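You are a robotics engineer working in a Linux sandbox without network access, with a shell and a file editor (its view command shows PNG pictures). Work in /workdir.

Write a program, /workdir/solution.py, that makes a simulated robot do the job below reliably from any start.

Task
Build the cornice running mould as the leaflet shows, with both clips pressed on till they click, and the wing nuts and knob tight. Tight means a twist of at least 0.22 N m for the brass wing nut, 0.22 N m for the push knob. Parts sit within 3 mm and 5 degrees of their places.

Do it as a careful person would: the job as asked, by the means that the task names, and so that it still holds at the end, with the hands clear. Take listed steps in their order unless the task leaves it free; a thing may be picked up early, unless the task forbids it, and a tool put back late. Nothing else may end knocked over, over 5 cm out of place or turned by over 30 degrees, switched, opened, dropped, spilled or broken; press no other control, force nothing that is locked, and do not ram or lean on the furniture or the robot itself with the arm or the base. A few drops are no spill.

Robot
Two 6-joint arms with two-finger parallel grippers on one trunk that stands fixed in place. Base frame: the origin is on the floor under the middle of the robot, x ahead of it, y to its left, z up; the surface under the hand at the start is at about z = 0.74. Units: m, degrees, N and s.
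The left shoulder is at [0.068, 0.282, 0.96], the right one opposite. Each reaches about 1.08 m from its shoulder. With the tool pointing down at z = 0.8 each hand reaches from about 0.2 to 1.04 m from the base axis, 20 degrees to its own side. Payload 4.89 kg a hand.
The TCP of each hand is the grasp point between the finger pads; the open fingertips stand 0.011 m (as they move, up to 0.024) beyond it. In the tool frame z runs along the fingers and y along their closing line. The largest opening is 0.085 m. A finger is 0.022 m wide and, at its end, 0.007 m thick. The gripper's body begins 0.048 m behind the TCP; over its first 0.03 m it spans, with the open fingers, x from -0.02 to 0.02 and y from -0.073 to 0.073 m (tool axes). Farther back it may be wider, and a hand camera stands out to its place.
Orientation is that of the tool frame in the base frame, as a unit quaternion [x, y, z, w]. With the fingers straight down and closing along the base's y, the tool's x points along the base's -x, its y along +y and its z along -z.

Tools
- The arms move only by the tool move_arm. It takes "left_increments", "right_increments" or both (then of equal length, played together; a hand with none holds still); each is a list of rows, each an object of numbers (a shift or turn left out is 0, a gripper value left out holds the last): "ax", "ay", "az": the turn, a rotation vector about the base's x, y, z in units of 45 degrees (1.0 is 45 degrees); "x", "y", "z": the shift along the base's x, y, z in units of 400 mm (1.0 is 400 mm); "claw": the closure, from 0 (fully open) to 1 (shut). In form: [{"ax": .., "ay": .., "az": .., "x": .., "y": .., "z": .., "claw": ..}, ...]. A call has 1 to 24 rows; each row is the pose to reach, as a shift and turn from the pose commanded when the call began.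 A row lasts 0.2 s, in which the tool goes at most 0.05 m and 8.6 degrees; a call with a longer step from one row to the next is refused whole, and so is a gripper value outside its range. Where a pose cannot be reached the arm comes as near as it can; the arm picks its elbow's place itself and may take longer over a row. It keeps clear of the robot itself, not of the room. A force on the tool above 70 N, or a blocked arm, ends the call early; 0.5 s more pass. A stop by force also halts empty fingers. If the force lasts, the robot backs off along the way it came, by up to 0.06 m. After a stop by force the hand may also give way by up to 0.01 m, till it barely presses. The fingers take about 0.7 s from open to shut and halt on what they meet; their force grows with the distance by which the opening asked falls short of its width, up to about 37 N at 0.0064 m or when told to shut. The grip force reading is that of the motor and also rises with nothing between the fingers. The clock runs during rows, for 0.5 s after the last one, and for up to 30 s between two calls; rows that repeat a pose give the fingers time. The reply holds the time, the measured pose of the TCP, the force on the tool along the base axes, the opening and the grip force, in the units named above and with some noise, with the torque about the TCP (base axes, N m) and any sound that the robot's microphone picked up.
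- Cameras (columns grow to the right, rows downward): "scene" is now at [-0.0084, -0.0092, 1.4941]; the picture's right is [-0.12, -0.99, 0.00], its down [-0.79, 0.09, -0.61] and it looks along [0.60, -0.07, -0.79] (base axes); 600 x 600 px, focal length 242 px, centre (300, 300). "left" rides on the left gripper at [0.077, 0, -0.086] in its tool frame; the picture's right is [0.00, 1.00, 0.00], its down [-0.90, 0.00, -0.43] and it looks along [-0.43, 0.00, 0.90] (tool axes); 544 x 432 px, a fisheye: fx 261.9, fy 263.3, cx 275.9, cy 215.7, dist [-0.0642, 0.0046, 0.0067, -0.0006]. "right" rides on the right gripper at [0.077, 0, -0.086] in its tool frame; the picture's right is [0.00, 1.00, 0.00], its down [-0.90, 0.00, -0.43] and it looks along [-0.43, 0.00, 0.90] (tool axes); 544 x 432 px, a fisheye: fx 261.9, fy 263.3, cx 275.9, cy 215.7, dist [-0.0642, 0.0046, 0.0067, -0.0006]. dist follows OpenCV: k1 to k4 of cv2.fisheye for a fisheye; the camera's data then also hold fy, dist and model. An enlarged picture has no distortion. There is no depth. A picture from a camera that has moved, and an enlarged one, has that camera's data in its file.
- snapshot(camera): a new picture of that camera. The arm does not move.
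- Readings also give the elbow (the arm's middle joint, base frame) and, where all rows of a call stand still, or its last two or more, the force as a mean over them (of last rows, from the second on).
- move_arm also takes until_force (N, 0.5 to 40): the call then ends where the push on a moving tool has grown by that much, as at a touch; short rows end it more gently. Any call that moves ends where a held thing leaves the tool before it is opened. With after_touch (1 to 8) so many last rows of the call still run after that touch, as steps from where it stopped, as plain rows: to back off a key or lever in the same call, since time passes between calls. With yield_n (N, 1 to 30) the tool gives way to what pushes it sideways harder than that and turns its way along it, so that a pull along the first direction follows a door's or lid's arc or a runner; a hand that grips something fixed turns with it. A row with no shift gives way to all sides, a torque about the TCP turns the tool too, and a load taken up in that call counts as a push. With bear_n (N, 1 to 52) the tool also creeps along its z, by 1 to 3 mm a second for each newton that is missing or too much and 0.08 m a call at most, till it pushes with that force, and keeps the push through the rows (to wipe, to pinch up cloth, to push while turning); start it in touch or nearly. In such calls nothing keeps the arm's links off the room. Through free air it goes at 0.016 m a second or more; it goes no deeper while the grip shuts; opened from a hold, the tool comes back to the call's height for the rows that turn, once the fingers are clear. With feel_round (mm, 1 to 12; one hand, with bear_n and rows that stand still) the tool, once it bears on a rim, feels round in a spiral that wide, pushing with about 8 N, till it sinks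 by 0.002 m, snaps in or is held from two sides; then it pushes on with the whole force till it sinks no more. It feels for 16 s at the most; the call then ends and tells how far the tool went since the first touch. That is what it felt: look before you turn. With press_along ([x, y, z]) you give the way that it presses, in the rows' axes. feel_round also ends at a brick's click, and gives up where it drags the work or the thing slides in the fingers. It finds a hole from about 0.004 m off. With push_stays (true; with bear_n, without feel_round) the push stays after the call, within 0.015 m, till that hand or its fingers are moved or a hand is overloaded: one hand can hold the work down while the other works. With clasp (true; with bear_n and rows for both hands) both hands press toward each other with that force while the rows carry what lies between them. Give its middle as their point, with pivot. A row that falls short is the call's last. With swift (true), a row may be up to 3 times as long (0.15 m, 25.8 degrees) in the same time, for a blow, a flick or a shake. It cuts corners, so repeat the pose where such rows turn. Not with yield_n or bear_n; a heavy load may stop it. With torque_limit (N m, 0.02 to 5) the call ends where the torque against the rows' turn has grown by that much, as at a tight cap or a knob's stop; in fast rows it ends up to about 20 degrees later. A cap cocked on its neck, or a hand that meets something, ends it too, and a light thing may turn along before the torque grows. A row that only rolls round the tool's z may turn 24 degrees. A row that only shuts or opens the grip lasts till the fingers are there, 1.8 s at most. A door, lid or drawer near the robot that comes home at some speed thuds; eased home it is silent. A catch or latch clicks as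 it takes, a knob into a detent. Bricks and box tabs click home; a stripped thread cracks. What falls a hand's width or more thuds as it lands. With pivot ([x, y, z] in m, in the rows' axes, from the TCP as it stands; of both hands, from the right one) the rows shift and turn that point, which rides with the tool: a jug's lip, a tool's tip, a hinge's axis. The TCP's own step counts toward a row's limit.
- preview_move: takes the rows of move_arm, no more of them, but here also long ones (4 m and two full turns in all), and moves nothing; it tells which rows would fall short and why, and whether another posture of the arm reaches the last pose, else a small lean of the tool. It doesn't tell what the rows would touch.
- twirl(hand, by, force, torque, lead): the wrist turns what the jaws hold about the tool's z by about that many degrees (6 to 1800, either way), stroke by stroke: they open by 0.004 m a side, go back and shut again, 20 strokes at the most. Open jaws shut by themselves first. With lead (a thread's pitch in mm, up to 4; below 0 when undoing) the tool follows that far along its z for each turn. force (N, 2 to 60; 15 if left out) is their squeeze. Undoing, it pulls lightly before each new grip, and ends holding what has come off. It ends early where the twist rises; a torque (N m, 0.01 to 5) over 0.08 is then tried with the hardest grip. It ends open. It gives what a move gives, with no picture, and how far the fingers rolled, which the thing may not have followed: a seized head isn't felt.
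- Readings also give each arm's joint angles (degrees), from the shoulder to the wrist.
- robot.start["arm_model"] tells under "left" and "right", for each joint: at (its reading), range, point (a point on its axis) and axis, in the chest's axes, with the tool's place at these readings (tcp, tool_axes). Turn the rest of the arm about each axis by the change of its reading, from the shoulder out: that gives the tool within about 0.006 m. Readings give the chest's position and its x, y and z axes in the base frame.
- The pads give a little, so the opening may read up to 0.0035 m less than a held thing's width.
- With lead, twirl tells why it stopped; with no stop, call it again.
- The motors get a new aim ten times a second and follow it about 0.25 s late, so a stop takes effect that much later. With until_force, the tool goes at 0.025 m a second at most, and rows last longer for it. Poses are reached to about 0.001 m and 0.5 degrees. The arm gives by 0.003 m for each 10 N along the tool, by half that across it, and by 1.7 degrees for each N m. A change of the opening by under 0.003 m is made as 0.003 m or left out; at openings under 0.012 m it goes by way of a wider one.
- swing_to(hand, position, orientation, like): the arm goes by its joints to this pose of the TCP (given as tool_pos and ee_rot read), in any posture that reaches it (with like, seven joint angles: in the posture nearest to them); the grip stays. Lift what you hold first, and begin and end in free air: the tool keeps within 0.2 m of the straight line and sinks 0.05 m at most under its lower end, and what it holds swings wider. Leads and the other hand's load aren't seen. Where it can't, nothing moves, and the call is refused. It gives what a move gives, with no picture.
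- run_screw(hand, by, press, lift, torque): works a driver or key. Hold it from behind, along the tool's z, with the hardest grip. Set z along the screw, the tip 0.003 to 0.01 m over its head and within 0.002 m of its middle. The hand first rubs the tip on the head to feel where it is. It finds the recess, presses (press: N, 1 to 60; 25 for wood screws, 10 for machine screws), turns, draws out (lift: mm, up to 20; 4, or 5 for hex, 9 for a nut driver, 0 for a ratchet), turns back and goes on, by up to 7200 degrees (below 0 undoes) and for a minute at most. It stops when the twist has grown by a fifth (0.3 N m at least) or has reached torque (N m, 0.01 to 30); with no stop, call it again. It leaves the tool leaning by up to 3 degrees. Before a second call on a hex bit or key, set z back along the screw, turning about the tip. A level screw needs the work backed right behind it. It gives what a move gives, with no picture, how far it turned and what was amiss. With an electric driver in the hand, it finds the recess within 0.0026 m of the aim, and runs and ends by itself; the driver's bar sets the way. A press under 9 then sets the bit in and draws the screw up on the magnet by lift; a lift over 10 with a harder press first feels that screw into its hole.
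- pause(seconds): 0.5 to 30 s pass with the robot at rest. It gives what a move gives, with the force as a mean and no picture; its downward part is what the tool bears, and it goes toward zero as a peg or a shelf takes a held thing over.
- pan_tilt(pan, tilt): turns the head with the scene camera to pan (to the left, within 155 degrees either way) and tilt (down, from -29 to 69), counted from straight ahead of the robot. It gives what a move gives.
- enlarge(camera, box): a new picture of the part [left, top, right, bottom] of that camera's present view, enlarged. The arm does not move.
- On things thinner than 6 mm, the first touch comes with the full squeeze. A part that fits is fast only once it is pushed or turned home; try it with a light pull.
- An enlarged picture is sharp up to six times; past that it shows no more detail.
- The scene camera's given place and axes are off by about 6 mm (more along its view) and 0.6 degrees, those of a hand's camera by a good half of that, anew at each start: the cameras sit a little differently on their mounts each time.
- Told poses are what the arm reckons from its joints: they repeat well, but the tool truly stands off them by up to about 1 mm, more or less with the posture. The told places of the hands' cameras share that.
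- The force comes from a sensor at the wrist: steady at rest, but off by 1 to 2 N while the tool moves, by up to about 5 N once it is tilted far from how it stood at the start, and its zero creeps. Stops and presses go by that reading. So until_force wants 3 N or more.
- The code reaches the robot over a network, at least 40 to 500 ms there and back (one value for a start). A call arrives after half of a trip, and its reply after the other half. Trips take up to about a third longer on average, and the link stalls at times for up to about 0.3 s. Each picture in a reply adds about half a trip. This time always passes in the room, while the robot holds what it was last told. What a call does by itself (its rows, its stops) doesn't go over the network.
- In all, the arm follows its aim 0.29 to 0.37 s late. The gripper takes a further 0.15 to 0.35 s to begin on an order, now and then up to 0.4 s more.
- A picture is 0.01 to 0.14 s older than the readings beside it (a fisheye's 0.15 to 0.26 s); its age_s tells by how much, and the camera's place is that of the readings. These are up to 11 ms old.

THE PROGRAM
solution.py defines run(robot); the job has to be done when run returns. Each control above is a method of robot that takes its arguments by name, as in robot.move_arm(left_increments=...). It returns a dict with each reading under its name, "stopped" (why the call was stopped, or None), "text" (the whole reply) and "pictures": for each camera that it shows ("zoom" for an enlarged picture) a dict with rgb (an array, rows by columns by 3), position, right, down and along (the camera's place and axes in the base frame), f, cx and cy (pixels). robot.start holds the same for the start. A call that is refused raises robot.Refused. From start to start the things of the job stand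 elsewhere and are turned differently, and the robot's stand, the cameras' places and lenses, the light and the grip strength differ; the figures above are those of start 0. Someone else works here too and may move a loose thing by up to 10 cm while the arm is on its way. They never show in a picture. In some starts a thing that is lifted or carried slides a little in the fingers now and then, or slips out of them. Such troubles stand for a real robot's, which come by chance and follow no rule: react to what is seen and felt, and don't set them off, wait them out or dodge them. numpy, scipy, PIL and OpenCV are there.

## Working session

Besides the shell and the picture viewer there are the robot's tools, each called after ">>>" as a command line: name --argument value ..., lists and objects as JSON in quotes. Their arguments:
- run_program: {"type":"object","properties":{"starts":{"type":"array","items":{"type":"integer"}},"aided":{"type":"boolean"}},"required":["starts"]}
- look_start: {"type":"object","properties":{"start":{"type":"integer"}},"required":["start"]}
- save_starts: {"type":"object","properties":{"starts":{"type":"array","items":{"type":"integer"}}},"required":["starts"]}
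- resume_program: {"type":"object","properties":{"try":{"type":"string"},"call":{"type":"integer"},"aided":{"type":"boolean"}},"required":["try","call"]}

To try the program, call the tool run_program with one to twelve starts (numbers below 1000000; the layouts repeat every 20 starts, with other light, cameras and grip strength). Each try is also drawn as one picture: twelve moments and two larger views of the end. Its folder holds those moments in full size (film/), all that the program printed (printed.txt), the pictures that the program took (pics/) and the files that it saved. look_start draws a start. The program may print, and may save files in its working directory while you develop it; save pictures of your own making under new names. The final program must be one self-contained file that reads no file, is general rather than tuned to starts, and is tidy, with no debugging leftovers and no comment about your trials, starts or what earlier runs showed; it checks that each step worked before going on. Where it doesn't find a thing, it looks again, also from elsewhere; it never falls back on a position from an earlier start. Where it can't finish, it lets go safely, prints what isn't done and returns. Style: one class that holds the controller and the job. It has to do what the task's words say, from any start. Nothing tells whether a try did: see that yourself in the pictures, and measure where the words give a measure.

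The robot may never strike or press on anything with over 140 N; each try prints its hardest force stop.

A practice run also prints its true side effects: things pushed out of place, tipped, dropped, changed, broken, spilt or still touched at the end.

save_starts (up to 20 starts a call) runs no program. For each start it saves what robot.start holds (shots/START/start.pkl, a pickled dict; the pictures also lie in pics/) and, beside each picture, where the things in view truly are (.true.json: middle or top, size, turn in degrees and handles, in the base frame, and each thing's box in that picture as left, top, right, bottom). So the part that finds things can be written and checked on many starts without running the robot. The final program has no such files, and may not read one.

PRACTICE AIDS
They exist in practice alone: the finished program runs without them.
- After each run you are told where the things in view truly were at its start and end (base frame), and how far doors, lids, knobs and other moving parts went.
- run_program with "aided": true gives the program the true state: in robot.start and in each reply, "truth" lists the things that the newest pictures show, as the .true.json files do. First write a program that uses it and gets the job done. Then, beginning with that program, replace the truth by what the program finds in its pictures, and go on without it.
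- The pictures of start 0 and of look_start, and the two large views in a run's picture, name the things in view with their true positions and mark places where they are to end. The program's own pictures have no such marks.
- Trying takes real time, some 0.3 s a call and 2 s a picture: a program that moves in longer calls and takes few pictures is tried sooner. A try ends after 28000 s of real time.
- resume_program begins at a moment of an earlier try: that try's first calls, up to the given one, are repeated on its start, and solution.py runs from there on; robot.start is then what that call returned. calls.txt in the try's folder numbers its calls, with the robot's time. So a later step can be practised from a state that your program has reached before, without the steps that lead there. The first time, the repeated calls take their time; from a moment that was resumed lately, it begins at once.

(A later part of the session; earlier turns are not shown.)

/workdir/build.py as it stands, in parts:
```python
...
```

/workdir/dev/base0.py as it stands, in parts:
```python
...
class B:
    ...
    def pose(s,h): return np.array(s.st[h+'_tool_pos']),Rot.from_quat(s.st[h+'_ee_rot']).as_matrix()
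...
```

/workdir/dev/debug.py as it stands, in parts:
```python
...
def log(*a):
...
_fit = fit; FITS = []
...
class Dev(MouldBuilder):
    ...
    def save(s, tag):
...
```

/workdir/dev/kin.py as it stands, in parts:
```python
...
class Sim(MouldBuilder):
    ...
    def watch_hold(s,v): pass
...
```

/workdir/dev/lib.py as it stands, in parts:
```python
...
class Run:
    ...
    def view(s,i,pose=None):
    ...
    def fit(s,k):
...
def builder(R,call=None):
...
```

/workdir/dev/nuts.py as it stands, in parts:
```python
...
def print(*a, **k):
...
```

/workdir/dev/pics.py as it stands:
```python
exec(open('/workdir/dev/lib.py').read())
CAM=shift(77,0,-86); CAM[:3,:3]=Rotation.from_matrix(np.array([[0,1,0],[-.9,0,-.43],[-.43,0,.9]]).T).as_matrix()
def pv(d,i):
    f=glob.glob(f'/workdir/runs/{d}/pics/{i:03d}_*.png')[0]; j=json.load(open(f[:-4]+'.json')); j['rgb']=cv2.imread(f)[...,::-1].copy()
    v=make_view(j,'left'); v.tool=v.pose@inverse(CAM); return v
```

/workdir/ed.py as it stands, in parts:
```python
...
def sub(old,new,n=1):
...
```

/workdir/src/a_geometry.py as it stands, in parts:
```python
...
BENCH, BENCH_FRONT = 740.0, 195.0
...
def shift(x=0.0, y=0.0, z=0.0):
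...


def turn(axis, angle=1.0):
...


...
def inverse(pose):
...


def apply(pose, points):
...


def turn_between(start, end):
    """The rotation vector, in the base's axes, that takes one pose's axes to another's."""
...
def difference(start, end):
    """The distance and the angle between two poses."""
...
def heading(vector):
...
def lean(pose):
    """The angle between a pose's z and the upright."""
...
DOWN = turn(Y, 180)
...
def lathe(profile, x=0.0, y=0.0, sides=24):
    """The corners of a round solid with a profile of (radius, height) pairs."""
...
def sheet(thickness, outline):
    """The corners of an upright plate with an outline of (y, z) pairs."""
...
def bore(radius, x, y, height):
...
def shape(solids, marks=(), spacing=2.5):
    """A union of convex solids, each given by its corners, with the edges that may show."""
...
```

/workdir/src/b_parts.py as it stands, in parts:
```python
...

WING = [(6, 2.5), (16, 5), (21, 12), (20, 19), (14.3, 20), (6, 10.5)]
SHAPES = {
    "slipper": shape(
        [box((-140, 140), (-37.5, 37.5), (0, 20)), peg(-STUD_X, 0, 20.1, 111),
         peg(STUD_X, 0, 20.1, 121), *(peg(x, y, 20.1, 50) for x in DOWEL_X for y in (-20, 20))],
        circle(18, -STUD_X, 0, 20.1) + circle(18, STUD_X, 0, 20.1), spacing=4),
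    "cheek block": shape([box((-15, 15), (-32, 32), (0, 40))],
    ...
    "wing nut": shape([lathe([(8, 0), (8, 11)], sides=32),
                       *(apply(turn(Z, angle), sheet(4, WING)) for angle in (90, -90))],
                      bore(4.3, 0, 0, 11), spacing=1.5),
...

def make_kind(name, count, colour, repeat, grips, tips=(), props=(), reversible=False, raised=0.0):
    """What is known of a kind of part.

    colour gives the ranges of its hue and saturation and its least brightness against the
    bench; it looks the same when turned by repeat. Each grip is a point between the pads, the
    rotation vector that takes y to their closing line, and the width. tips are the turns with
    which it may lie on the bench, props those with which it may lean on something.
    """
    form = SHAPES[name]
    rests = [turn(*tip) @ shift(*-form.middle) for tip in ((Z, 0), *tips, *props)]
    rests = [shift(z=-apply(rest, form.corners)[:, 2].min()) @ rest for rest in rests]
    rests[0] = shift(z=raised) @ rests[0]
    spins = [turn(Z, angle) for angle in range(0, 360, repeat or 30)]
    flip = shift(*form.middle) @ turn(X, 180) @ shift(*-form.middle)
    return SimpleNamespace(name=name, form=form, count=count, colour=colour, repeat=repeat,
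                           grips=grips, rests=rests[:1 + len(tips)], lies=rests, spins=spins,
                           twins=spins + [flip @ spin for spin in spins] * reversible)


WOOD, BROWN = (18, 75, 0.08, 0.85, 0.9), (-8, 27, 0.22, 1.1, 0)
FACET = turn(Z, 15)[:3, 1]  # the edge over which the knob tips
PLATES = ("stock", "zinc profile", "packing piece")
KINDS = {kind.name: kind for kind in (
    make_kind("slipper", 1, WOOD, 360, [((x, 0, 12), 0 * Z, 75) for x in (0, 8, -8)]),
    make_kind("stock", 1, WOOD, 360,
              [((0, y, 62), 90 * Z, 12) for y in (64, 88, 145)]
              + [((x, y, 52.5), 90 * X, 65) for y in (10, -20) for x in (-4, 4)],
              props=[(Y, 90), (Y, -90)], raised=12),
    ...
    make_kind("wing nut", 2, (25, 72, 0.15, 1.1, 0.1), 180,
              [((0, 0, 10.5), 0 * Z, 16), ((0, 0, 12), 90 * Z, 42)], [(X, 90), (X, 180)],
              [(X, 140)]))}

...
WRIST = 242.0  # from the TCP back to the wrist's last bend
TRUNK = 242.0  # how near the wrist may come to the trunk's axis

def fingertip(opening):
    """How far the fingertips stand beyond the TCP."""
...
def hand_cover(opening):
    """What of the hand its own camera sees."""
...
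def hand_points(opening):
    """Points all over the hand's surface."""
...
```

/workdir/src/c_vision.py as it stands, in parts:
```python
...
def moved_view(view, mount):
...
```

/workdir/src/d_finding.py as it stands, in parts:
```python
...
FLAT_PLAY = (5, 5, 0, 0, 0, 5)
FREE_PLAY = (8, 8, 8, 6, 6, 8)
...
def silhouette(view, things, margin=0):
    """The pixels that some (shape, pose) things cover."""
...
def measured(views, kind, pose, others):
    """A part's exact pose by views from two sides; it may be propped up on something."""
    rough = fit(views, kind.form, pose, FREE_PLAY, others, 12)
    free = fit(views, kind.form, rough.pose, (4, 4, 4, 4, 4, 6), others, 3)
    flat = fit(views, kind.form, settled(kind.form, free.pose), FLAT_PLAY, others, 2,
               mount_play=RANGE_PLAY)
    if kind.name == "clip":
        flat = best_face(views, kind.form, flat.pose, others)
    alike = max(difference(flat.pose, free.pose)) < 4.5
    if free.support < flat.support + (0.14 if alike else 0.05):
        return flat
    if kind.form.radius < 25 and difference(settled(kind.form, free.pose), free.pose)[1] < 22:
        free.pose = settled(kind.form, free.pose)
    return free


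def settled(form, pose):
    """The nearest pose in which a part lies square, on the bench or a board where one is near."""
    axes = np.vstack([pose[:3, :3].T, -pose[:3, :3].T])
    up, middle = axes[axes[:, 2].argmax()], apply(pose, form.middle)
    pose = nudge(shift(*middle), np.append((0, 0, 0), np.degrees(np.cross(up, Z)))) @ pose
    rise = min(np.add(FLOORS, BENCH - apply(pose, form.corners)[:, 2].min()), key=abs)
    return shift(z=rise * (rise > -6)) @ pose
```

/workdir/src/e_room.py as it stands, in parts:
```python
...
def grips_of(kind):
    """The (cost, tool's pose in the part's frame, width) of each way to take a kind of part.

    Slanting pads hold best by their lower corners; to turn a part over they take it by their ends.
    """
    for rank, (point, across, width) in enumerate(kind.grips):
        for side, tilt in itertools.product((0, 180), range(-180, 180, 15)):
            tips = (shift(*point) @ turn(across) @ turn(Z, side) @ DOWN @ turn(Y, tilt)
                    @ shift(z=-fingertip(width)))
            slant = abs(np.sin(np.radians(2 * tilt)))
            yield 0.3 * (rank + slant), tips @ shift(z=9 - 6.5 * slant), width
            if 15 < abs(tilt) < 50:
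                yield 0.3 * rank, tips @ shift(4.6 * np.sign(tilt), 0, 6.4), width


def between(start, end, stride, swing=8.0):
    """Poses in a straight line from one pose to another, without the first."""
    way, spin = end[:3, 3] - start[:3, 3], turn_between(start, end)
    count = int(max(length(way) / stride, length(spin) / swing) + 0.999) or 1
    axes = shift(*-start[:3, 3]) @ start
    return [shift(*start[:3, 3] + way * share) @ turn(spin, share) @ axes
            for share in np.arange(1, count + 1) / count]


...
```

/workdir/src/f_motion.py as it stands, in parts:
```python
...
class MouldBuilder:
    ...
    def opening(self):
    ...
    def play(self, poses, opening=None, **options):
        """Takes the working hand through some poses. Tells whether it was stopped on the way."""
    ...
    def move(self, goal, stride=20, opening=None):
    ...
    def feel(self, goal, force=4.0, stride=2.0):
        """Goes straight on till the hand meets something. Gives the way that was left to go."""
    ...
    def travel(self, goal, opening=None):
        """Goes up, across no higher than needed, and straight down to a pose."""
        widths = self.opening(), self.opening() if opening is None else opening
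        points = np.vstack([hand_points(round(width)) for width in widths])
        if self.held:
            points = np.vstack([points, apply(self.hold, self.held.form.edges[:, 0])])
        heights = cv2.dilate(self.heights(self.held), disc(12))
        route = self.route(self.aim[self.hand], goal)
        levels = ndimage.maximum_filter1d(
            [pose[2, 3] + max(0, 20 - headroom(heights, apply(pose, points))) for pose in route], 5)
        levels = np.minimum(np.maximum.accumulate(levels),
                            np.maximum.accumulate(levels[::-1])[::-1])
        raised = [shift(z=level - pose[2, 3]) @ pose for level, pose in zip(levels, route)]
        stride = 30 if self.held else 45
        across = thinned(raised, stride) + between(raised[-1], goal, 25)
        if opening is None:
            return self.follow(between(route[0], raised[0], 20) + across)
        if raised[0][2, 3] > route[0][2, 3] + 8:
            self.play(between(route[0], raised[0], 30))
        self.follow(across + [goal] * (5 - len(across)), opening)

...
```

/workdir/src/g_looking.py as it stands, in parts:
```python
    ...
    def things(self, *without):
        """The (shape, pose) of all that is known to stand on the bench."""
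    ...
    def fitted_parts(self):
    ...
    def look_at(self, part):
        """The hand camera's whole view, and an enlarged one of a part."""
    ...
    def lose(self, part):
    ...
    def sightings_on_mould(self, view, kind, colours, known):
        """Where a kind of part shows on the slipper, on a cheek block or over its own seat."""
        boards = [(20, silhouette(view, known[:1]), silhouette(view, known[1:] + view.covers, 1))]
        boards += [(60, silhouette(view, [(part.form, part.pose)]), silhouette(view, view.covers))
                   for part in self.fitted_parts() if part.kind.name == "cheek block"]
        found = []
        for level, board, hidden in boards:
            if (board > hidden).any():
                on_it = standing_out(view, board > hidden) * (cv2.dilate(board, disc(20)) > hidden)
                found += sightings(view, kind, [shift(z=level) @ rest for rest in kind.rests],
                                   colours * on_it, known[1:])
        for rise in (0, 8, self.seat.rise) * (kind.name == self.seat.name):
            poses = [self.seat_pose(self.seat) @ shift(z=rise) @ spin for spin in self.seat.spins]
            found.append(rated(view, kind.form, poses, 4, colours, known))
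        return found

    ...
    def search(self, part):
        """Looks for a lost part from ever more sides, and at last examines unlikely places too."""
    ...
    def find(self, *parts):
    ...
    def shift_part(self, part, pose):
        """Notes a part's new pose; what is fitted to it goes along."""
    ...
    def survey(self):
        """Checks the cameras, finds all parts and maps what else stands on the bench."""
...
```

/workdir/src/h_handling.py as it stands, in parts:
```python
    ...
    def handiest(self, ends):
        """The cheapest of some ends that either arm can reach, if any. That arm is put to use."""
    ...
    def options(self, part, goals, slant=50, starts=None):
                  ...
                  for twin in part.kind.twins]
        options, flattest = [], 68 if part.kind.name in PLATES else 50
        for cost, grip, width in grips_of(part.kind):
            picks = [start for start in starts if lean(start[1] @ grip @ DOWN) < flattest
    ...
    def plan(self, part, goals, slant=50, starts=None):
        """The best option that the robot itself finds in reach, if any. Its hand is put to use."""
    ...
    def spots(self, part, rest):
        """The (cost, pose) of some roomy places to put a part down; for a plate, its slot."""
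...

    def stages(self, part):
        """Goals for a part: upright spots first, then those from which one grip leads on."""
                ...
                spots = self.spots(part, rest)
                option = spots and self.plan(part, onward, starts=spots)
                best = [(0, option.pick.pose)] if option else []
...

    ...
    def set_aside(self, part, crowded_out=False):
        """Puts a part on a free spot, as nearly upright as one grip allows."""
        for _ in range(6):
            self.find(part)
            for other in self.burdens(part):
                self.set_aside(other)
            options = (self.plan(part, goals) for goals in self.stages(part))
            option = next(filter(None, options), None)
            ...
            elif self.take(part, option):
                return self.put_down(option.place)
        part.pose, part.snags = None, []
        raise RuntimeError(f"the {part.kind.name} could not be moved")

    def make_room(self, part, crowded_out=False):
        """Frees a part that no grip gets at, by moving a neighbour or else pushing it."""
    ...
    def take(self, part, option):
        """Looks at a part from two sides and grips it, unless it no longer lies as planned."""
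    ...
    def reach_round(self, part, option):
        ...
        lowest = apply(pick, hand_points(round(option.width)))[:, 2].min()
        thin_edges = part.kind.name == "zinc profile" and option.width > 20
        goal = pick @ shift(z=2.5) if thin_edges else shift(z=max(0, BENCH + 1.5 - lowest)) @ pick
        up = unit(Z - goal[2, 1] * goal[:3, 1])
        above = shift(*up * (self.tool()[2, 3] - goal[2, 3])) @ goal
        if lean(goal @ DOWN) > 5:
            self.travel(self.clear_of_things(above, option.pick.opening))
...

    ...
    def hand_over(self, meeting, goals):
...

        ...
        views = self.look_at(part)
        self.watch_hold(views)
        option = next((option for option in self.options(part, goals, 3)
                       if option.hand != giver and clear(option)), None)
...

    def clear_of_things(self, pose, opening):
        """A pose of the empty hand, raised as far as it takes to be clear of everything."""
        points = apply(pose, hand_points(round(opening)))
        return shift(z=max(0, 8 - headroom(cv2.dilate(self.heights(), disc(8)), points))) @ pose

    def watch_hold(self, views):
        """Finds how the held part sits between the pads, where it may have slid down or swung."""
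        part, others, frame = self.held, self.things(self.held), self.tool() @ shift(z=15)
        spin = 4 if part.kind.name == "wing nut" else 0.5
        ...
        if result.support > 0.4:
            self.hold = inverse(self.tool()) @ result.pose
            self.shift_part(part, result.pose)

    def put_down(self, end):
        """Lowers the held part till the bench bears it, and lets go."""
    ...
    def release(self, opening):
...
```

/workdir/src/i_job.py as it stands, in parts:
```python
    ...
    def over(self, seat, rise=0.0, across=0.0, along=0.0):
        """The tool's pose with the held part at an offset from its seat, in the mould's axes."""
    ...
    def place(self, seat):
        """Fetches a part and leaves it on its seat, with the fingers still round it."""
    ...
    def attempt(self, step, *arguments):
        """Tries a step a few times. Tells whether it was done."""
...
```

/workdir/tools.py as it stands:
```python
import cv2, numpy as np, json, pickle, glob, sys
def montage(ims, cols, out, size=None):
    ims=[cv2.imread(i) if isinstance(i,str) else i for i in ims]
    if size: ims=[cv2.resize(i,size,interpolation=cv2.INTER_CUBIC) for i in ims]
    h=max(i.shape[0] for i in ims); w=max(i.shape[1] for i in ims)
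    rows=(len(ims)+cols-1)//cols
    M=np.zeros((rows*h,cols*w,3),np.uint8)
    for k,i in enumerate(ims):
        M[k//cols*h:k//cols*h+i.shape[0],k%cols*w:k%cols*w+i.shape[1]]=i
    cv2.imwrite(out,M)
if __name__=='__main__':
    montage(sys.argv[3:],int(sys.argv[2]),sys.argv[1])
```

View /workdir/tmp/o.png

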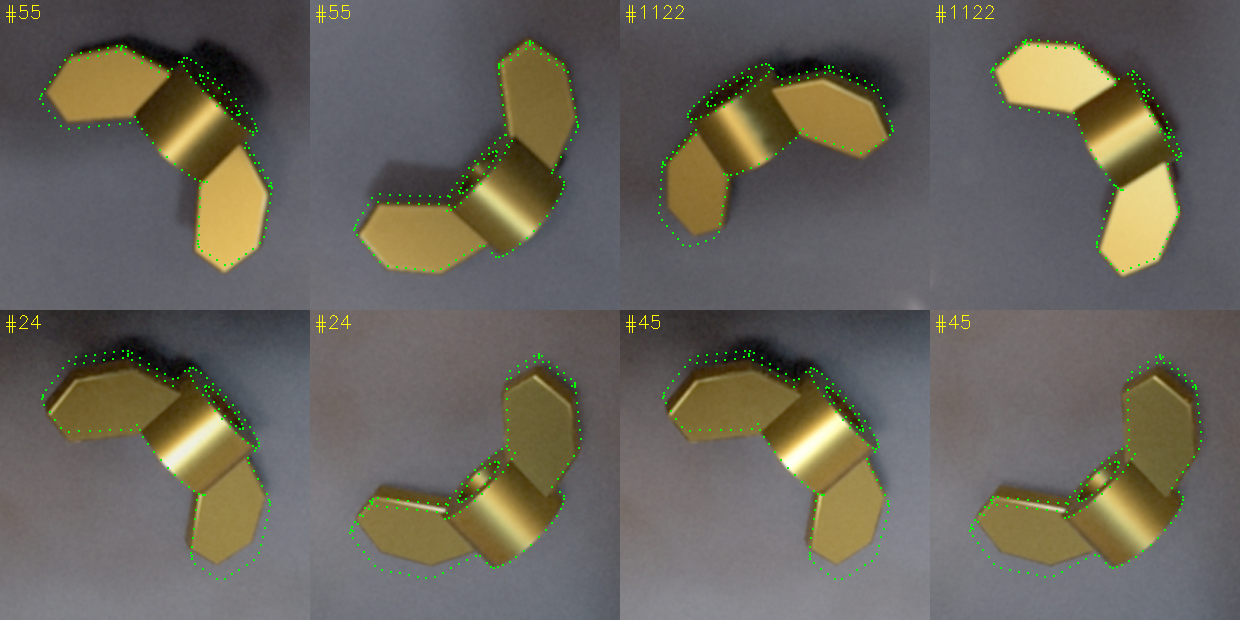

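```bash
cd /workdir && cat > tmp/t.py <<'E'
exec(open('/workdir/dev/lib.py').read())
import re
for name in '035_start87','035_start88':
    R=Run(name); L=open(R.dir+'/dev.txt').read().split('\n'); out=[]
    for i,l in enumerate(L):
        g=re.search(r'@grip.* T\[.*? t(90|124|143) ',l)
        if not g: continue
        k=[int(re.search(r'fit#(\d+)',m)[1]) for m in L[:i] if 'measured wing' in m][-1]; f=R.fit(k-2)
        a=fit(f.views,f.form,f.start,FREE_PLAY,f.others,12); r=fit(f.views,f.form,a.pose,(4,4,4,4,4,6),f.others,3)
        out.append(f"t{g[1]}:{lean(r.pose):.0f} roll{np.degrees(np.arcsin(r.pose[2,0])):.0f} s{r.support:.2f} low{apply(r.pose,f.form.corners)[:,2].min()-740:.1f} {'ok' if 'True' in L[i+1] else 'FAIL'}")
    print('; '.join(out))
E
python3 tmp/t.py; grep -n "FREE_PLAY =\|FLAT_PLAY =" src/*.py; grep -h "move_arm {}" runs/035_start87/dev.txt | cut -c1-220 | head -2; grep -B3 -m1 "nowhere" runs/035_start88/dev.txt | cut -c1-150;  grep "@found" runs/035_start88/dev.txt | tail -2
```

```text
t143:144 roll0 s0.64 low0.1 ok; t90:91 roll2 s0.51 low-0.0 FAIL; t90:89 roll5 s0.55 low1.9 ok; t90:90 roll4 s0.65 low1.2 ok; t90:90 roll-10 s0.58 low-0.0 FAIL; t90:90 roll-4 s0.59 low1.0 ok; t90:89 roll10 s0.52 low-0.1 ok; t90:89 roll3 s0.57 low0.3 FAIL; t124:124 roll0 s0.60 low0.1 ok; t90:89 roll-10 s0.54 low0.8 FAIL; t124:125 roll0 s0.62 low0.2 ok; t90:89 roll-8 s0.53 low0.6 FAIL; t124:125 roll-0 s0.63 low-0.0 ok; t90:89 roll12 s0.54 low-1.1 FAIL; t90:89 roll3 s0.65 low0.6 FAIL; t90:89 roll4 s0.54 low1.2 FAIL; t124:125 roll0 s0.57 low0.3 ok; t90:90 roll12 s0.56 low-0.4 FAIL; t124:125 roll-2 s0.65 low-0.7 ok; t90:89 roll3 s0.57 low1.2 FAIL; t90:91 roll3 s0.52 low-1.6 FAIL
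t90:89 roll-6 s0.55 low0.8 FAIL
src/d_finding.py:10:FLAT_PLAY = (5, 5, 0, 0, 0, 5)
src/d_finding.py:11:FREE_PLAY = (8, 8, 8, 6, 6, 8)
[69 165s]   move_arm {} (460.0,-294.5,123.5 y30.0 l10.4) F[0.3, 0.1, 0.6] M[-0.01, 0.0, 0.02] o84.7  {'heard': 'thud'}
[693 1482s]   move_arm {} (537.0,-346.1,26.4 y-142.9 l30.1) F[0.8, -0.7, -1.1] M[0.17, 0.06, 0.13] o0.0 stopped in row 1 (right hand): the held thing left the tool; the commanded pose is now the measured one 
[309 722s]    fit#398 measured wing nut s0.32/0.21 n406 d[ 0.6  0.4 -1. ] r[-0.6 -0.2 -0.3]
[309 722s]    fit#399 measured wing nut s0.33/0.22 n364 d[0.7 0.6 0. ] r[0.  0.  0.5]
[309 722s]  examine wing nut (309.7,99.6,15.9 y73.5 l134.3) -> None
[309 722s] !! search the wing nut is nowhere to be seen o85.3
[228 504s] @found E[315, 13, 10] t180 T[572, -179, 15] y-176.0 t161
[390 952s] @found E[316, 16, 10] t180 T[572, -179, 15] y-176.0 t161
```

```bash
cd /workdir && cat > dev/t31.py <<'E'
exec(open('/workdir/dev/lib.py').read())
import re
C=[]
def best(V,form,p,O):
    for pl,r in ((8,8,8,20,20,20),8),((4,4,4,10,10,10),3): res=fit(V,form,p,pl,O,r); p=res.pose
    return res
for name in '035_start87','035_start88':
    R=Run(name); L=open(R.dir+'/dev.txt').read().split('\n')
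    for i,l in enumerate(L):
        g=re.search(r'@grip.* T\[.*? t(\d+) ',l)
        if not g: continue
        k=[int(re.search(r'fit#(\d+)',m)[1]) for m in L[:i] if 'measured wing' in m][-1]; f=R.fit(k-1)
        r=max((best(f.views,f.form,f.pose@turn(Z,a),[]) for a in ((0,-15,15) if g[1]=='90' else (0,))),key=evidence)
        C.append(SimpleNamespace(V=f.views,pose=r.pose,t=g[1],ok='True' in L[i+1],s=r.support,start=R.F[k-2]['start']))
if __name__=='__main__':
    print('; '.join(f"{c.t}:{lean(c.pose):.0f} r{np.degrees(np.arcsin(c.pose[2,0])):.0f} s{c.s:.2f} {'ok' if c.ok else 'F'}" for c in C if c.t=='90'))
    def mk(p): return shape([lathe([(p[0],0),(p[1],p[2])],sides=32),*(apply(turn(Z,a),sheet(p[3],[(6,p[4]),*p[5:13].reshape(4,2),(6,p[13])])) for a in (90,-90))],bore(p[14],0,0,p[2]),spacing=1.5)
    p=np.array([8,8,11,4,2.5,16,5,21,12,20,19,14.3,20,10.5,4.3]); S=[c for c in C if c.t=='90'][::3]+[c for c in C if c.t=='0'][::4]+[c for c in C if c.t=='124'][:2]
    def sc(p):
        f=mk(p); return [fit(c.V[1::2],f,c.pose,(4,4,4,10,10,10),[],1.5).support for c in S]
    b=np.mean(sc(p)); print(np.round(sc(p),2)); t=time.time()
    for step in .6,.3:
        for i in range(15):
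            for s in step,-step:
                q=p.copy(); q[i]+=s; v=np.mean(sc(q))
                if v>b+.002: p,b=q,v; break
            if time.time()-t>400: break
    print(p,np.round(sc(p),2))
E
timeout 570 python3 dev/t31.py
```

```text
90:90 r18 s0.67 F; 90:89 r21 s0.59 ok; 90:90 r4 s0.65 ok; 90:90 r-16 s0.62 F; 90:90 r-5 s0.58 ok; 90:90 r17 s0.61 ok; 90:90 r17 s0.68 F; 90:90 r-17 s0.62 F; 90:90 r-17 s0.63 F; 90:90 r17 s0.61 F; 90:89 r18 s0.70 F; 90:90 r18 s0.61 F; 90:90 r17 s0.64 F; 90:90 r17 s0.65 F; 90:90 r18 s0.66 F; 90:90 r-17 s0.69 F
[0.71 0.58 0.69 0.6  0.65 0.7  0.71 0.68 0.67 0.73 0.62 0.64]
[ 8.   8.  11.   3.7  2.2 15.7  5.  21.  12.  19.7 19.  14.3 20.   9.9  4.3] [0.74 0.64 0.75 0.63 0.68 0.73 0.74 0.73 0.71 0.78 0.66 0.66]
```

```bash
cd /workdir && sed -n '/^def evidence/,/^def /p' src/*.py | head -5 && cat > tmp/e.py <<'E'
from ed import *
sub("WING = [(6, 2.5), (16, 5), (21, 12), (20, 19), (14.3, 20), (6, 10.5)]","WING = [(6, 2.2), (15.7, 5), (21, 12), (19.7, 19), (14.3, 20), (6, 9.9)]")
sub("sheet(4, WING)","sheet(3.7, WING)")
sub("""FACET = turn(Z, 15)[:3, 1]  # the edge over which the knob tips
""","""FACET = turn(Z, 15)[:3, 1]  # the edge over which the knob tips
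ON_ONE_WING = [(turn_between(np.eye(4), turn(X, 90) @ turn(Z, roll)),) for roll in (-17, 17)]
""")
sub("""((0, 0, 12), 90 * Z, 42)], [(X, 90), (X, 180)],
              [(X, 140)]))}""","""((0, 0, 12), 90 * Z, 42)],
              [(X, 32), (X, 124), (X, 180)], [(X, 90), (X, 143), *ON_ONE_WING]))}""")
sub("""    rough = fit(views, kind.form, pose, FREE_PLAY, others, 12)
""","""    rough = fit(views, kind.form, pose, FREE_PLAY, others, 12)
    if kind.name == "wing nut" and lean(rough.pose) > 22:
        rough = best_lie(views, kind, rough.pose, others)
""")
sub("""    flat = fit(views, kind.form, settled(kind.form, free.pose), FLAT_PLAY, others, 2,""",
"""    if kind.name == "wing nut" and 22 < lean(free.pose) < 170:
        return free
    flat = fit(views, kind.form, settled(kind.form, free.pose), FLAT_PLAY, others, 2,""")
sub('''def settled(form, pose):''','''def best_lie(views, kind, pose, others):
    """Of the ways in which a part can lie in a place and along a line, the one that fits best."""
    middle, fits = apply(pose, kind.form.middle), []
    for lie, yaw in itertools.product(kind.lies, (0, 180)):
        guess = turn(Z, heading(pose[:3, 0]) + yaw) @ lie
        guess = shift(*middle - apply(guess, kind.form.middle)) @ guess
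        fits.append(fit(views, kind.form, guess, FREE_PLAY, others, 5))
    return max(fits, key=evidence)


def settled(form, pose):''')
E
PYTHONPATH=. python3 tmp/e.py; cat > tmp/t.py <<'E'
__name__='x'; exec(open('/workdir/dev/t31.py').read())
t=time.time()
def show(c):
    r=measured(c.V,KINDS['wing nut'],c.start,[]); return f"{c.t}:{lean(r.pose):.0f} r{np.degrees(np.arcsin(r.pose[2,0])):.0f} {r.support:.2f}/{r.weakest:.2f}"
print('; '.join(show(c) for c in C if c.t!='0'),time.time()-t)
E
timeout 500 python3 tmp/t.py
cat > dev/nuts2.py <<'E'
def _build(s):
    s.survey(); s.site = s.slipper.pose; s.save('x'); rng = np.random.default_rng()
    part = min((p for p in s.parts if p.kind.name == 'wing nut'), key=lambda p: -p.pose[0, 3]); K = part.kind
    variants = itertools.cycle([(9, -.5, 0), (17, -.5, 0), (0, -.5, 0), (9, -.5, 1), (0, 1.5, 1), (9, 1, 0)])
    def step():
        s.find(part); ln = lean(part.pose)
        if abs(ln - 90) > 12:
            rest = K.lies[2] if ln > 135 else shift(z=10) @ K.lies[-1]
            option = s.plan(part, s.spots(part, rest))
            if not option: s.set_aside(part); s.lose(part); return
            if not s.take(part, option): return
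            log('@prep', round(ln), round(lean(option.pick.tool @ DOWN)), s.opening())
            s.travel(option.place.tool); s.release(60); s.move(shift(z=40) @ s.aim[s.hand]); s.lose(part); return
        def tool(yaw, roll, floor):
            P = part.pose; up = np.sign(P[2, 0]); T = shift(*apply(P, 12 * Z)) @ turn(Z, heading(P[:3, 0])) @ turn(Y, -roll * up) @ turn(Z, yaw) @ DOWN @ shift(z=5 - fingertip(42))
            return shift(z=BENCH + floor - apply(T, hand_points(42))[:, 2].min()) @ T
        end = s.handiest([SimpleNamespace(cost=0, tool=tool(y, 0, 0), yaw=y) for y in (90, -90)]); views = []
        for back, roll in (110, -35 * np.sign(s.roll(end.tool))), (55, 0):
            s.travel(end.tool @ shift(z=-back) @ turn(Z, roll), 60); views += s.look_at(part)
        part.pose = measured(views, K, part.pose, s.things(part)).pose; r = abs(np.degrees(np.arcsin(part.pose[2, 0])))
        v = next(variants) if r > 10 else (0, 1.5, 0); T = tool(end.yaw, *v[:2])
        s.move(shift(z=40) @ T); s.feel(T, 5, 4)
        if v[2]:
            for o in 50, 46, 42.5, 39: s.play([s.aim[s.hand]], o)
        s.play([s.aim[s.hand]], 0); o1 = s.opening(); s.play(between(s.aim[s.hand], shift(z=40) @ s.aim[s.hand], 10)); o2 = s.opening()
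        log('@TRY', v, 'roll', round(r), round(o1), round(o2))
        s.play(between(s.aim[s.hand], tool(end.yaw, 17, 2), 10)); s.release(60); s.move(shift(z=40) @ s.aim[s.hand]); s.lose(part)
    for _ in range(32): s.attempt(step)
    raise KeyboardInterrupt
Dev.build = _build
E
python3 build.py extra=dev/nuts2.py
```

```text
def evidence(result):
    """How much a fit explains: the edges found count for it, those missed against it."""
    return result.count * (result.support - 0.45)


143:143 r-0 0.67/0.64; 90:90 r16 0.70/0.65; 90:90 r18 0.66/0.56; 90:90 r-2 0.69/0.65; 90:90 r16 0.66/0.56; 90:90 r1 0.61/0.58; 90:90 r16 0.64/0.58; 90:90 r17 0.72/0.66; 124:123 r-0 0.62/0.56; 90:90 r17 0.66/0.57; 124:124 r-0 0.64/0.59; 90:90 r17 0.67/0.62; 124:124 r-0 0.66/0.59; 90:90 r16 0.63/0.54; 90:89 r-17 0.76/0.73; 90:90 r-18 0.66/0.60; 124:124 r-0 0.59/0.50; 90:90 r16 0.67/0.59; 124:125 r-1 0.67/0.64; 90:90 r17 0.71/0.64; 90:90 r-16 0.68/0.66; 90:90 r-17 0.71/0.68 12.707473039627075
```

>>> run_program --starts '[87]' --aided true

```text
start 87: the program ran to its end; ended at 2077 s after 801 calls; force stops 1, the hardest at 70 N; side effects: none; picture: runs/036_start87/film.png
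truly, at the start (base frame, m): mould slipper middle [0.355, 0.06, 0.8], turned -90.0 degrees; cheek block middle [0.261, -0.071, 0.76], turned 115.0 degrees; cheek block middle [0.265, 0.123, 0.76], turned 23.0 degrees; mould stock middle [0.435, 0.26, 0.811], turned -90.0 degrees; zinc cornice profile middle [0.435, 0.32, 0.794], turned -90.0 degrees; packing piece middle [0.37, 0.38, 0.805], turned -90.0 degrees; red pillar middle [0.534, 0.166, 0.751], turned -4.0 degrees; brace middle [0.532, 0.111, 0.745], turned -2.0 degrees; green pillar middle [0.503, -0.211, 0.777], turned -156.0 degrees; brace middle [0.647, -0.221, 0.745], turned 9.0 degrees; saddle clip middle [0.605, 0.156, 0.751], turned -38.0 degrees; saddle clip middle [0.485, 0.203, 0.751], turned 125.0 degrees; brass wing nut middle [0.575, -0.119, 0.75], turned -76.0 degrees; brass wing nut middle [0.236, -0.304, 0.75], turned -176.0 degrees; push knob middle [0.448, -0.072, 0.763], turned -107.0 degrees; running mould leaflet middle [0.753, 0.102, 0.873], turned -93.0 degrees
truly, at the end (base frame, m): mould slipper middle [0.355, 0.06, 0.8], turned -90.0 degrees; cheek block middle [0.261, -0.071, 0.76], turned 115.0 degrees; cheek block middle [0.265, 0.123, 0.76], turned 23.0 degrees; mould stock middle [0.435, 0.26, 0.811], turned -90.0 degrees; zinc cornice profile middle [0.435, 0.32, 0.794], turned -90.0 degrees; packing piece middle [0.37, 0.38, 0.805], turned -90.0 degrees; red pillar middle [0.534, 0.166, 0.751], turned -4.0 degrees; brace middle [0.532, 0.111, 0.745], turned -2.0 degrees; green pillar middle [0.503, -0.211, 0.777], turned -156.0 degrees; brace middle [0.647, -0.221, 0.745], turned 9.0 degrees; saddle clip middle [0.605, 0.156, 0.751], turned -38.0 degrees; saddle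 clip middle [0.485, 0.203, 0.751], turned 125.0 degrees; brass wing nut middle [0.568, -0.142, 0.748], turned 111.0 degrees; brass wing nut middle [0.236, -0.304, 0.75], turned -176.0 degrees; push knob middle [0.448, -0.072, 0.763], turned -107.0 degrees; running mould leaflet middle [0.786, 0.093, 0.873], turned -87.0 degrees
Setback: the wing nut slipped out of the fingers.
JUDGE red side's cheek block [-41.6 -90.  -20. ] y-67 t0; green side's cheek block [-95.8 -90.  -20. ] y-67 t0
```

```bash
cd /workdir; grep -h "@TRY" runs/036_*/dev.txt | sed 's/.*@TRY//' | sort | tr '\n' ';'; echo; grep -h "@prep" runs/036_*/dev.txt | sed 's/.*@prep//' | tr '\n' ';'; echo; grep -B4 "stopped in row" runs/036_*/dev.txt | grep -v "fit#" | cut -c1-260 | head -12
```

```text
 (0, -0.5, 0) roll 16 41 0; (0, -0.5, 0) roll 16 41 41; (0, -0.5, 0) roll 17 41 41; (0, 1.5, 1) roll 16 15 15; (0, 1.5, 1) roll 17 27 14; (17, -0.5, 0) roll 16 20 14; (17, -0.5, 0) roll 17 12 0; (17, -0.5, 0) roll 17 20 14; (9, -0.5, 0) roll 16 42 30; (9, -0.5, 0) roll 16 42 42; (9, -0.5, 0) roll 17 42 42; (9, -0.5, 1) roll 16 42 42; (9, -0.5, 1) roll 17 42 21; (9, -0.5, 1) roll 17 42 42; (9, 1, 0) roll 16 28 28; (9, 1, 0) roll 17 28 28;
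 0 45 42.0; 123 4 42.0; 123 3 42.0; 0 45 42.0; 123 3 42.0; 0 45 42.0; 0 45 42.0; 0 45 42.0; 123 3 42.0; 123 3 42.0; 123 3 42.0; 123 3 42.0; 124 4 42.0; 123 3 42.0; 123 4 42.0; 123 3 42.0;
[230 614s]   move_arm {} (532.3,-119.3,30.5 y87.7 l8.3) F[0.2, 0.1, 1.1] M[0.0, 0.0, 0.0] o20.9 stopped in row 3 (right hand): the force on the tool passed its limit at 70 N (the readings are from after the stop); the commanded pose is now the me 
--
[279 737s]   move_arm {} (568.6,-149.6,25.5 y114.8 l0.3) F[0.2, 0.1, 1.6] M[0.02, 0.0, 0.02] o15.1 stopped in row 1 (right hand): the held thing left the tool; the commanded pose is now the measured one 
--
[348 919s]   move_arm {} (573.2,-118.6,65.9 y108.1 l8.9) F[0.6, 0.0, 0.9] M[0.01, 0.03, -0.02] o30.5 stopped in row 4 (right hand): the held thing left the tool; the commanded pose is now the measured one 
--
[564 1475s]   move_arm {} (582.7,-165.2,58.7 y48.7 l0.1) F[0.4, -0.1, 0.2] M[0.01, 0.07, -0.01] o13.7 stopped in row 4 (right hand): the held thing left the tool; the commanded pose is now the measured one 
--
[656 1707s]   move_arm {'until_force': 20} (595.0,-124.2,39.6 y44.9 l3.1) F[0.0, -0.6, 0.4] M[0.08, -0.02, -0.03] o30.5 stopped in row 3 (right hand): the held thing left the tool; the commanded pose is now the measured one 
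--
[677 1765s]   move_arm {} (583.4,-125.0,69.0 y39.5 l17.0) F[-0.2, -0.6, -1.0] M[0.08, -0.04, 0.03] o0.0 stopped in row 4 (right hand): the held thing left the tool; the commanded pose is now the measured one 
--
```

```bash
cd /workdir && cat > tmp/t.py <<'E'
import glob,re,collections
C=collections.defaultdict(collections.Counter)
for d in sorted(glob.glob('runs/0[123]*')):
    try: L=open(d+'/dev.txt').read().split('\n')
    except: continue
    if any('DROP' in l or '@' in l for l in L): continue
    for i,l in enumerate(L):
        g=re.search(r' take (.*) True o([\d.]+)',l)
        if not g: continue
        out='ok'
        for m in L[i+1:]:
            if re.search(r'STEP| take | put_down| start_nut',m) and '!!' not in m: break
            if '!!' in m: out=re.sub(r'.*!! \w+ the (.*) o[\d.]+',r'\1',m).replace(g[1],'')[:16].strip(); break
        C[g[1],round(float(g[2])/4)*4][out]+=1
    for l in L:
        g=re.search(r'!! take the (.*) (slipped|has turned)',l)
        if g: C[g[1],0][g[2]]+=1
for k in sorted(C): print(k,dict(C[k]))
E
python3 tmp/t.py | cut -c1-170; grep "plan.*->.*l4[0-9]" runs/036_*/dev.txt | sed 's/.*->//' | head -5
```

```text
('brace', 24) {'ok': 124, '[46 131s] !! fol': 1, '[67 170s] !! fol': 1, '[88 209s] !! fol': 1, '[109 248s] !! fo': 1, '[130 287s] !! fo': 1, '[151 326s] !! fo': 1, '[172 
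('cheek block', 28) {'[116 197s] !! li': 1, 'ok': 24, '[160 242s] !! en': 1, '[221 316s] !! en': 1, '[282 394s] !! en': 1, '[343 470s] !! en': 1, '[404 545s] !! en': 1, '
('cheek block', 32) {'ok': 60, '[186 357s] !! fo': 1, 'mould is not whe': 1}
('cheek block', 64) {'ok': 53, '[111 206s] !! li': 1, '[105 204s] !! fo': 1, '[140 271s] !! fo': 1}
('clip', 20) {'ok': 160, '[61 457s] !! ent': 1, '[132 540s] !! fo': 1, '[196 614s] !! en': 1, '[257 685s] !! en': 1, '[318 755s] !! en': 1, '[48 449s] !! fol': 1, '[99 51
('clip', 24) {'ok': 34, '[51 449s] !! ent': 1, '[113 518s] !! en': 1, '[175 588s] !! en': 1, '[316 557s] !! fo': 1}
('green pillar', 20) {'ok': 1}
('green pillar', 24) {'ok': 58}
('knob', 36) {'ok': 23}
('knob', 40) {'ok': 29}
('packing piece', 8) {'ok': 46, '[258 444s] !! fo': 1}
('red pillar', 20) {'ok': 2}
('red pillar', 24) {'ok': 64}
('slipper', 76) {'ok': 42}
('stock', 12) {'ok': 48}
('wing nut', 16) {'ok': 92}
('wing nut', 40) {'ok': 58}
('wing nut', 44) {'ok': 8}
('zinc profile', 4) {'ok': 48, '[221 403s] !! fo': 1}
 right c15.5 w42 o64 (590.9,-114.6,26.0 y13.7 l45.0) (539.5,-68.1,31.4 y-43.7 l47.5)
 right c9.9 w42 o64 (543.9,-65.3,26.0 y62.2 l45.0) (525.5,-110.1,31.4 y-43.7 l47.5)
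 right c10.0 w42 o64 (525.6,-133.2,26.0 y99.3 l45.0) (567.5,-138.1,31.4 y-43.7 l47.5)
 right c14.3 w42 o64 (591.9,-165.5,26.0 y23.5 l45.0) (567.5,-110.1,31.4 y-43.7 l47.5)
 right c10.2 w42 o64 (555.1,-107.3,26.0 y-64.9 l45.0) (597.8,-165.6,31.4 y-13.7 l47.5)
```

```bash
cd /workdir && cat > tmp/e.py <<'E'
from ed import *
sub("""    if kind.name == "wing nut" and 22 < lean(free.pose) < 170:
        return free
""","")
sub("""              [(X, 32), (X, 124), (X, 180)], [(X, 90), (X, 143), *ON_ONE_WING]))}""",
    """              [(X, 32), (X, 90), (X, 124), (X, 180)], [(X, 143), *ON_ONE_WING], rank_cost=3))}""")
sub("def make_kind(name, count, colour, repeat, grips, tips=(), props=(), reversible=False, raised=0.0):",
    "def make_kind(name, count, colour, repeat, grips, tips=(), props=(), reversible=False, raised=0.0,\n              rank_cost=0.3):")
sub("""rotation vector that takes y to their closing line, and the width. tips are the turns with
    which it may lie on the bench, props those with which it may lean on something.""",
"""rotation vector that takes y to their closing line, and the width; each costs rank_cost more
    than the one before. tips are the turns with which it can be put on the bench, props further
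    ones in which it may be found.""")
sub("""                           twins=spins + [flip @ spin for spin in spins] * reversible)""",
"""                           twins=spins + [flip @ spin for spin in spins] * reversible,
                           rank_cost=rank_cost)""")
sub("yield 0.3 * (rank + slant), tips","yield kind.rank_cost * rank + 0.3 * slant, tips")
sub("yield 0.3 * rank, tips","yield kind.rank_cost * rank, tips")
sub('''def between(start, end''','''def flattest_pick(kind, pose):
    """How far the tool may lean to take a part. Wings close to the bench need it upright."""
    if kind.name == "wing nut" and 60 < lean(pose) < 135:
        return 10
    return 68 if kind.name in PLATES else 50


def between(start, end''')
sub("""        options, flattest = [], 68 if part.kind.name in PLATES else 50
""","""        options, flattest = [], flattest_pick(part.kind, starts[0][1])
""")
sub("""        thin_edges = part.kind.name == "zinc profile" and option.width > 20
        goal = pick @ shift(z=2.5) if thin_edges else shift(z=max(0, BENCH + 1.5 - lowest)) @ pick
""","""        thin_edges = part.kind.name == "zinc profile" and option.width > 20
        low_wing = part.kind.name == "wing nut" and abs(lean(part.pose) - 90) < 20
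        floor = BENCH - 0.5 if low_wing else BENCH + 1.5
        goal = pick @ shift(z=2.5) if thin_edges else shift(z=max(0, floor - lowest)) @ pick
""")
sub("""                option = spots and self.plan(part, onward, starts=spots)""","""                option = spots and self.plan(part, onward, slant, spots)""")
sub("    def stages(self, part):","    def stages(self, part, slant):")
sub("""        \"\"\"Puts a part on a free spot, as nearly upright as one grip allows.\"\"\"
""","""        \"\"\"Puts a part on a free spot, as nearly upright as one grip allows.

        A wing nut that is let go on the rim of its hub rights itself.
        \"\"\"
        slant = 62 if part.kind.name == "wing nut" else 50
""")
sub("options = (self.plan(part, goals) for goals in self.stages(part))","options = (self.plan(part, goals, slant) for goals in self.stages(part, slant))")
sub("""                return self.put_down(option.place)
        part.pose, part.snags""","""                self.put_down(option.place)
                if lean(part.pose) < 45:
                    part.pose = settled(part.form, part.pose)
                return None
        part.pose, part.snags""")
sub("""        points = np.vstack([hand_points(round(width)) for width in widths])
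""","""        points = np.vstack([hand_points(round(width)) for width in widths] + [WRIST_POINTS])
""")
sub("""TRUNK = 242.0""","""WRIST_POINTS = lathe([(55, 40 - WRIST), (55, -WRIST), (55, -40 - WRIST)], sides=12)
TRUNK = 242.0""")
sub("""        points = apply(pose, hand_points(round(opening)))
        return shift(z=max(0, 8""","""        points = apply(pose, np.vstack([hand_points(round(opening)), WRIST_POINTS]))
        return shift(z=max(0, 8""")
sub("""        \"\"\"Finds how the held part sits between the pads, where it may have slid down or swung.\"\"\"
""","""        \"\"\"Finds how the held part sits, as it may slide or swing. Tells whether it shows there.\"\"\"
""")
sub("""            self.hold = inverse(self.tool()) @ result.pose
            self.shift_part(part, result.pose)
""","""            self.hold = inverse(self.tool()) @ result.pose
            self.shift_part(part, result.pose)
        return result.support > 0.4
""")
sub("""            self.watch_hold(views)
            if max(difference(goal, self.over(seat, *offset))) < 2:""","""            if self.watch_hold(views) and max(difference(goal, self.over(seat, *offset))) < 2:""")
sub("""        boards += [(60, silhouette(view, [(part.form, part.pose)]), silhouette(view, view.covers))
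                   for part in self.fitted_parts() if part.kind.name == "cheek block"]
""","""        boards += [(apply(pose, form.corners)[:, 2].max() - BENCH, silhouette(view, [(form, pose)]),
                    silhouette(view, view.covers)) for form, pose in known
                   if form is SHAPES["cheek block"] or form is SHAPES["brace"]]
""")
sub("shows on the slipper, on a cheek block or over its own seat","shows on the slipper, a cheek block or a brace, or over its seat")
E
PYTHONPATH=. python3 tmp/e.py; awk 'length>100' src/*.py; cat >> tmp/t.py <<'E'
E
cat > tmp/t.py <<'E'
__name__='x'; exec(open('/workdir/dev/t31.py').read()); exec(open('/workdir/dev/pics.py').read().split('\n',1)[1])
def show(c):
    r=measured(c.V,KINDS['wing nut'],c.start,[]); return f"{c.t}:{lean(r.pose):.0f} {r.support:.2f}"
print('; '.join(show(c) for c in C))
R=Run('033_start88'); m=builder(R,476); m.hand='right'; part=m.parts[-1]; K=part.kind
g=[g for c,g,w in grips_of(K) if w==42 and lean(g@DOWN)<1][0]; _fit=fit
def fit(*a,**k): r=_fit(*a,**k); S.append(round(r.support,2)); return r
for a in 567,572:
    V=[pv('032_start88',i) for i in (a,a+1)]; T=V[0].tool; V=[moved_view(v,m.mounts['right']) for v in V]
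    for v in V: v.covers=[(hand_cover(42),T)]
    m.tool=lambda:T; m.held=part; m.sunk=0; part.pose=T@inverse(g); S=[]; print(m.watch_hold(V),S[0],S[-1])
E
timeout 500 python3 tmp/t.py; timeout 100 python3 dev/kin.py 0 3 | cut -c1-150 | head; python3 build.py extra=dev/nuts.py
```

```text
0:0 0.74; 0:0 0.68; 143:143 0.67; 90:90 0.70; 90:90 0.66; 0:0 0.69; 0:0 0.72; 0:0 0.67; 90:90 0.66; 90:90 0.66; 0:0 0.70; 0:0 0.67; 90:90 0.60; 90:90 0.64; 90:90 0.72; 124:123 0.62; 90:90 0.66; 124:124 0.64; 90:90 0.67; 124:124 0.66; 90:90 0.63; 0:0 0.71; 0:0 0.69; 90:90 0.76; 90:90 0.66; 124:124 0.59; 90:90 0.67; 124:125 0.67; 90:90 0.71; 90:90 0.68; 0:0 0.74; 0:0 0.75; 90:90 0.71; 0:0 0.77; 0:0 0.74
False 0.31 0.32
False 0.34 0.35
0 start41 takes 10 worst 4.9 6s Setback: the red side's cheek block could not be lined up. | Not done: red side's cheek block, green side's cheek bloc
1 start42 takes 10 worst 5.8 5s Setback: the red side's cheek block could not be lined up. | Not done: red side's cheek block, green side's cheek bloc
2 start44 takes 9 worst 2.8 4s Setback: the red side's cheek block could not be lined up. | Not done: red side's cheek block, green side's cheek block
```

```bash
cd /workdir && cat > tmp/e.py <<'E'
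from ed import *
sub("""Finds how the held part sits, as it may slide or swing. Tells whether it shows there.""","""Finds how the held part sits between the pads, where it may have slid down or swung.""")
sub("""        return result.support > 0.4
""","")
sub("""            if self.watch_hold(views) and max(difference(goal, self.over(seat, *offset))) < 2:""","""            self.watch_hold(views)
            if max(difference(goal, self.over(seat, *offset))) < 2:""")
E
PYTHONPATH=. python3 tmp/e.py; timeout 100 python3 dev/kin.py 0 4 | cut -c1-150 | head; sed -i 's/\* 10/* 9/' dev/nuts.py; python3 build.py extra=dev/nuts.py
```

```text
0 start41 takes 17 worst 11.3 10s 
1 start42 takes 17 worst 8.8 9s 
2 start44 takes 17 worst 9.5 10s 
3 start46 takes 17 worst 6.8 10s 
```

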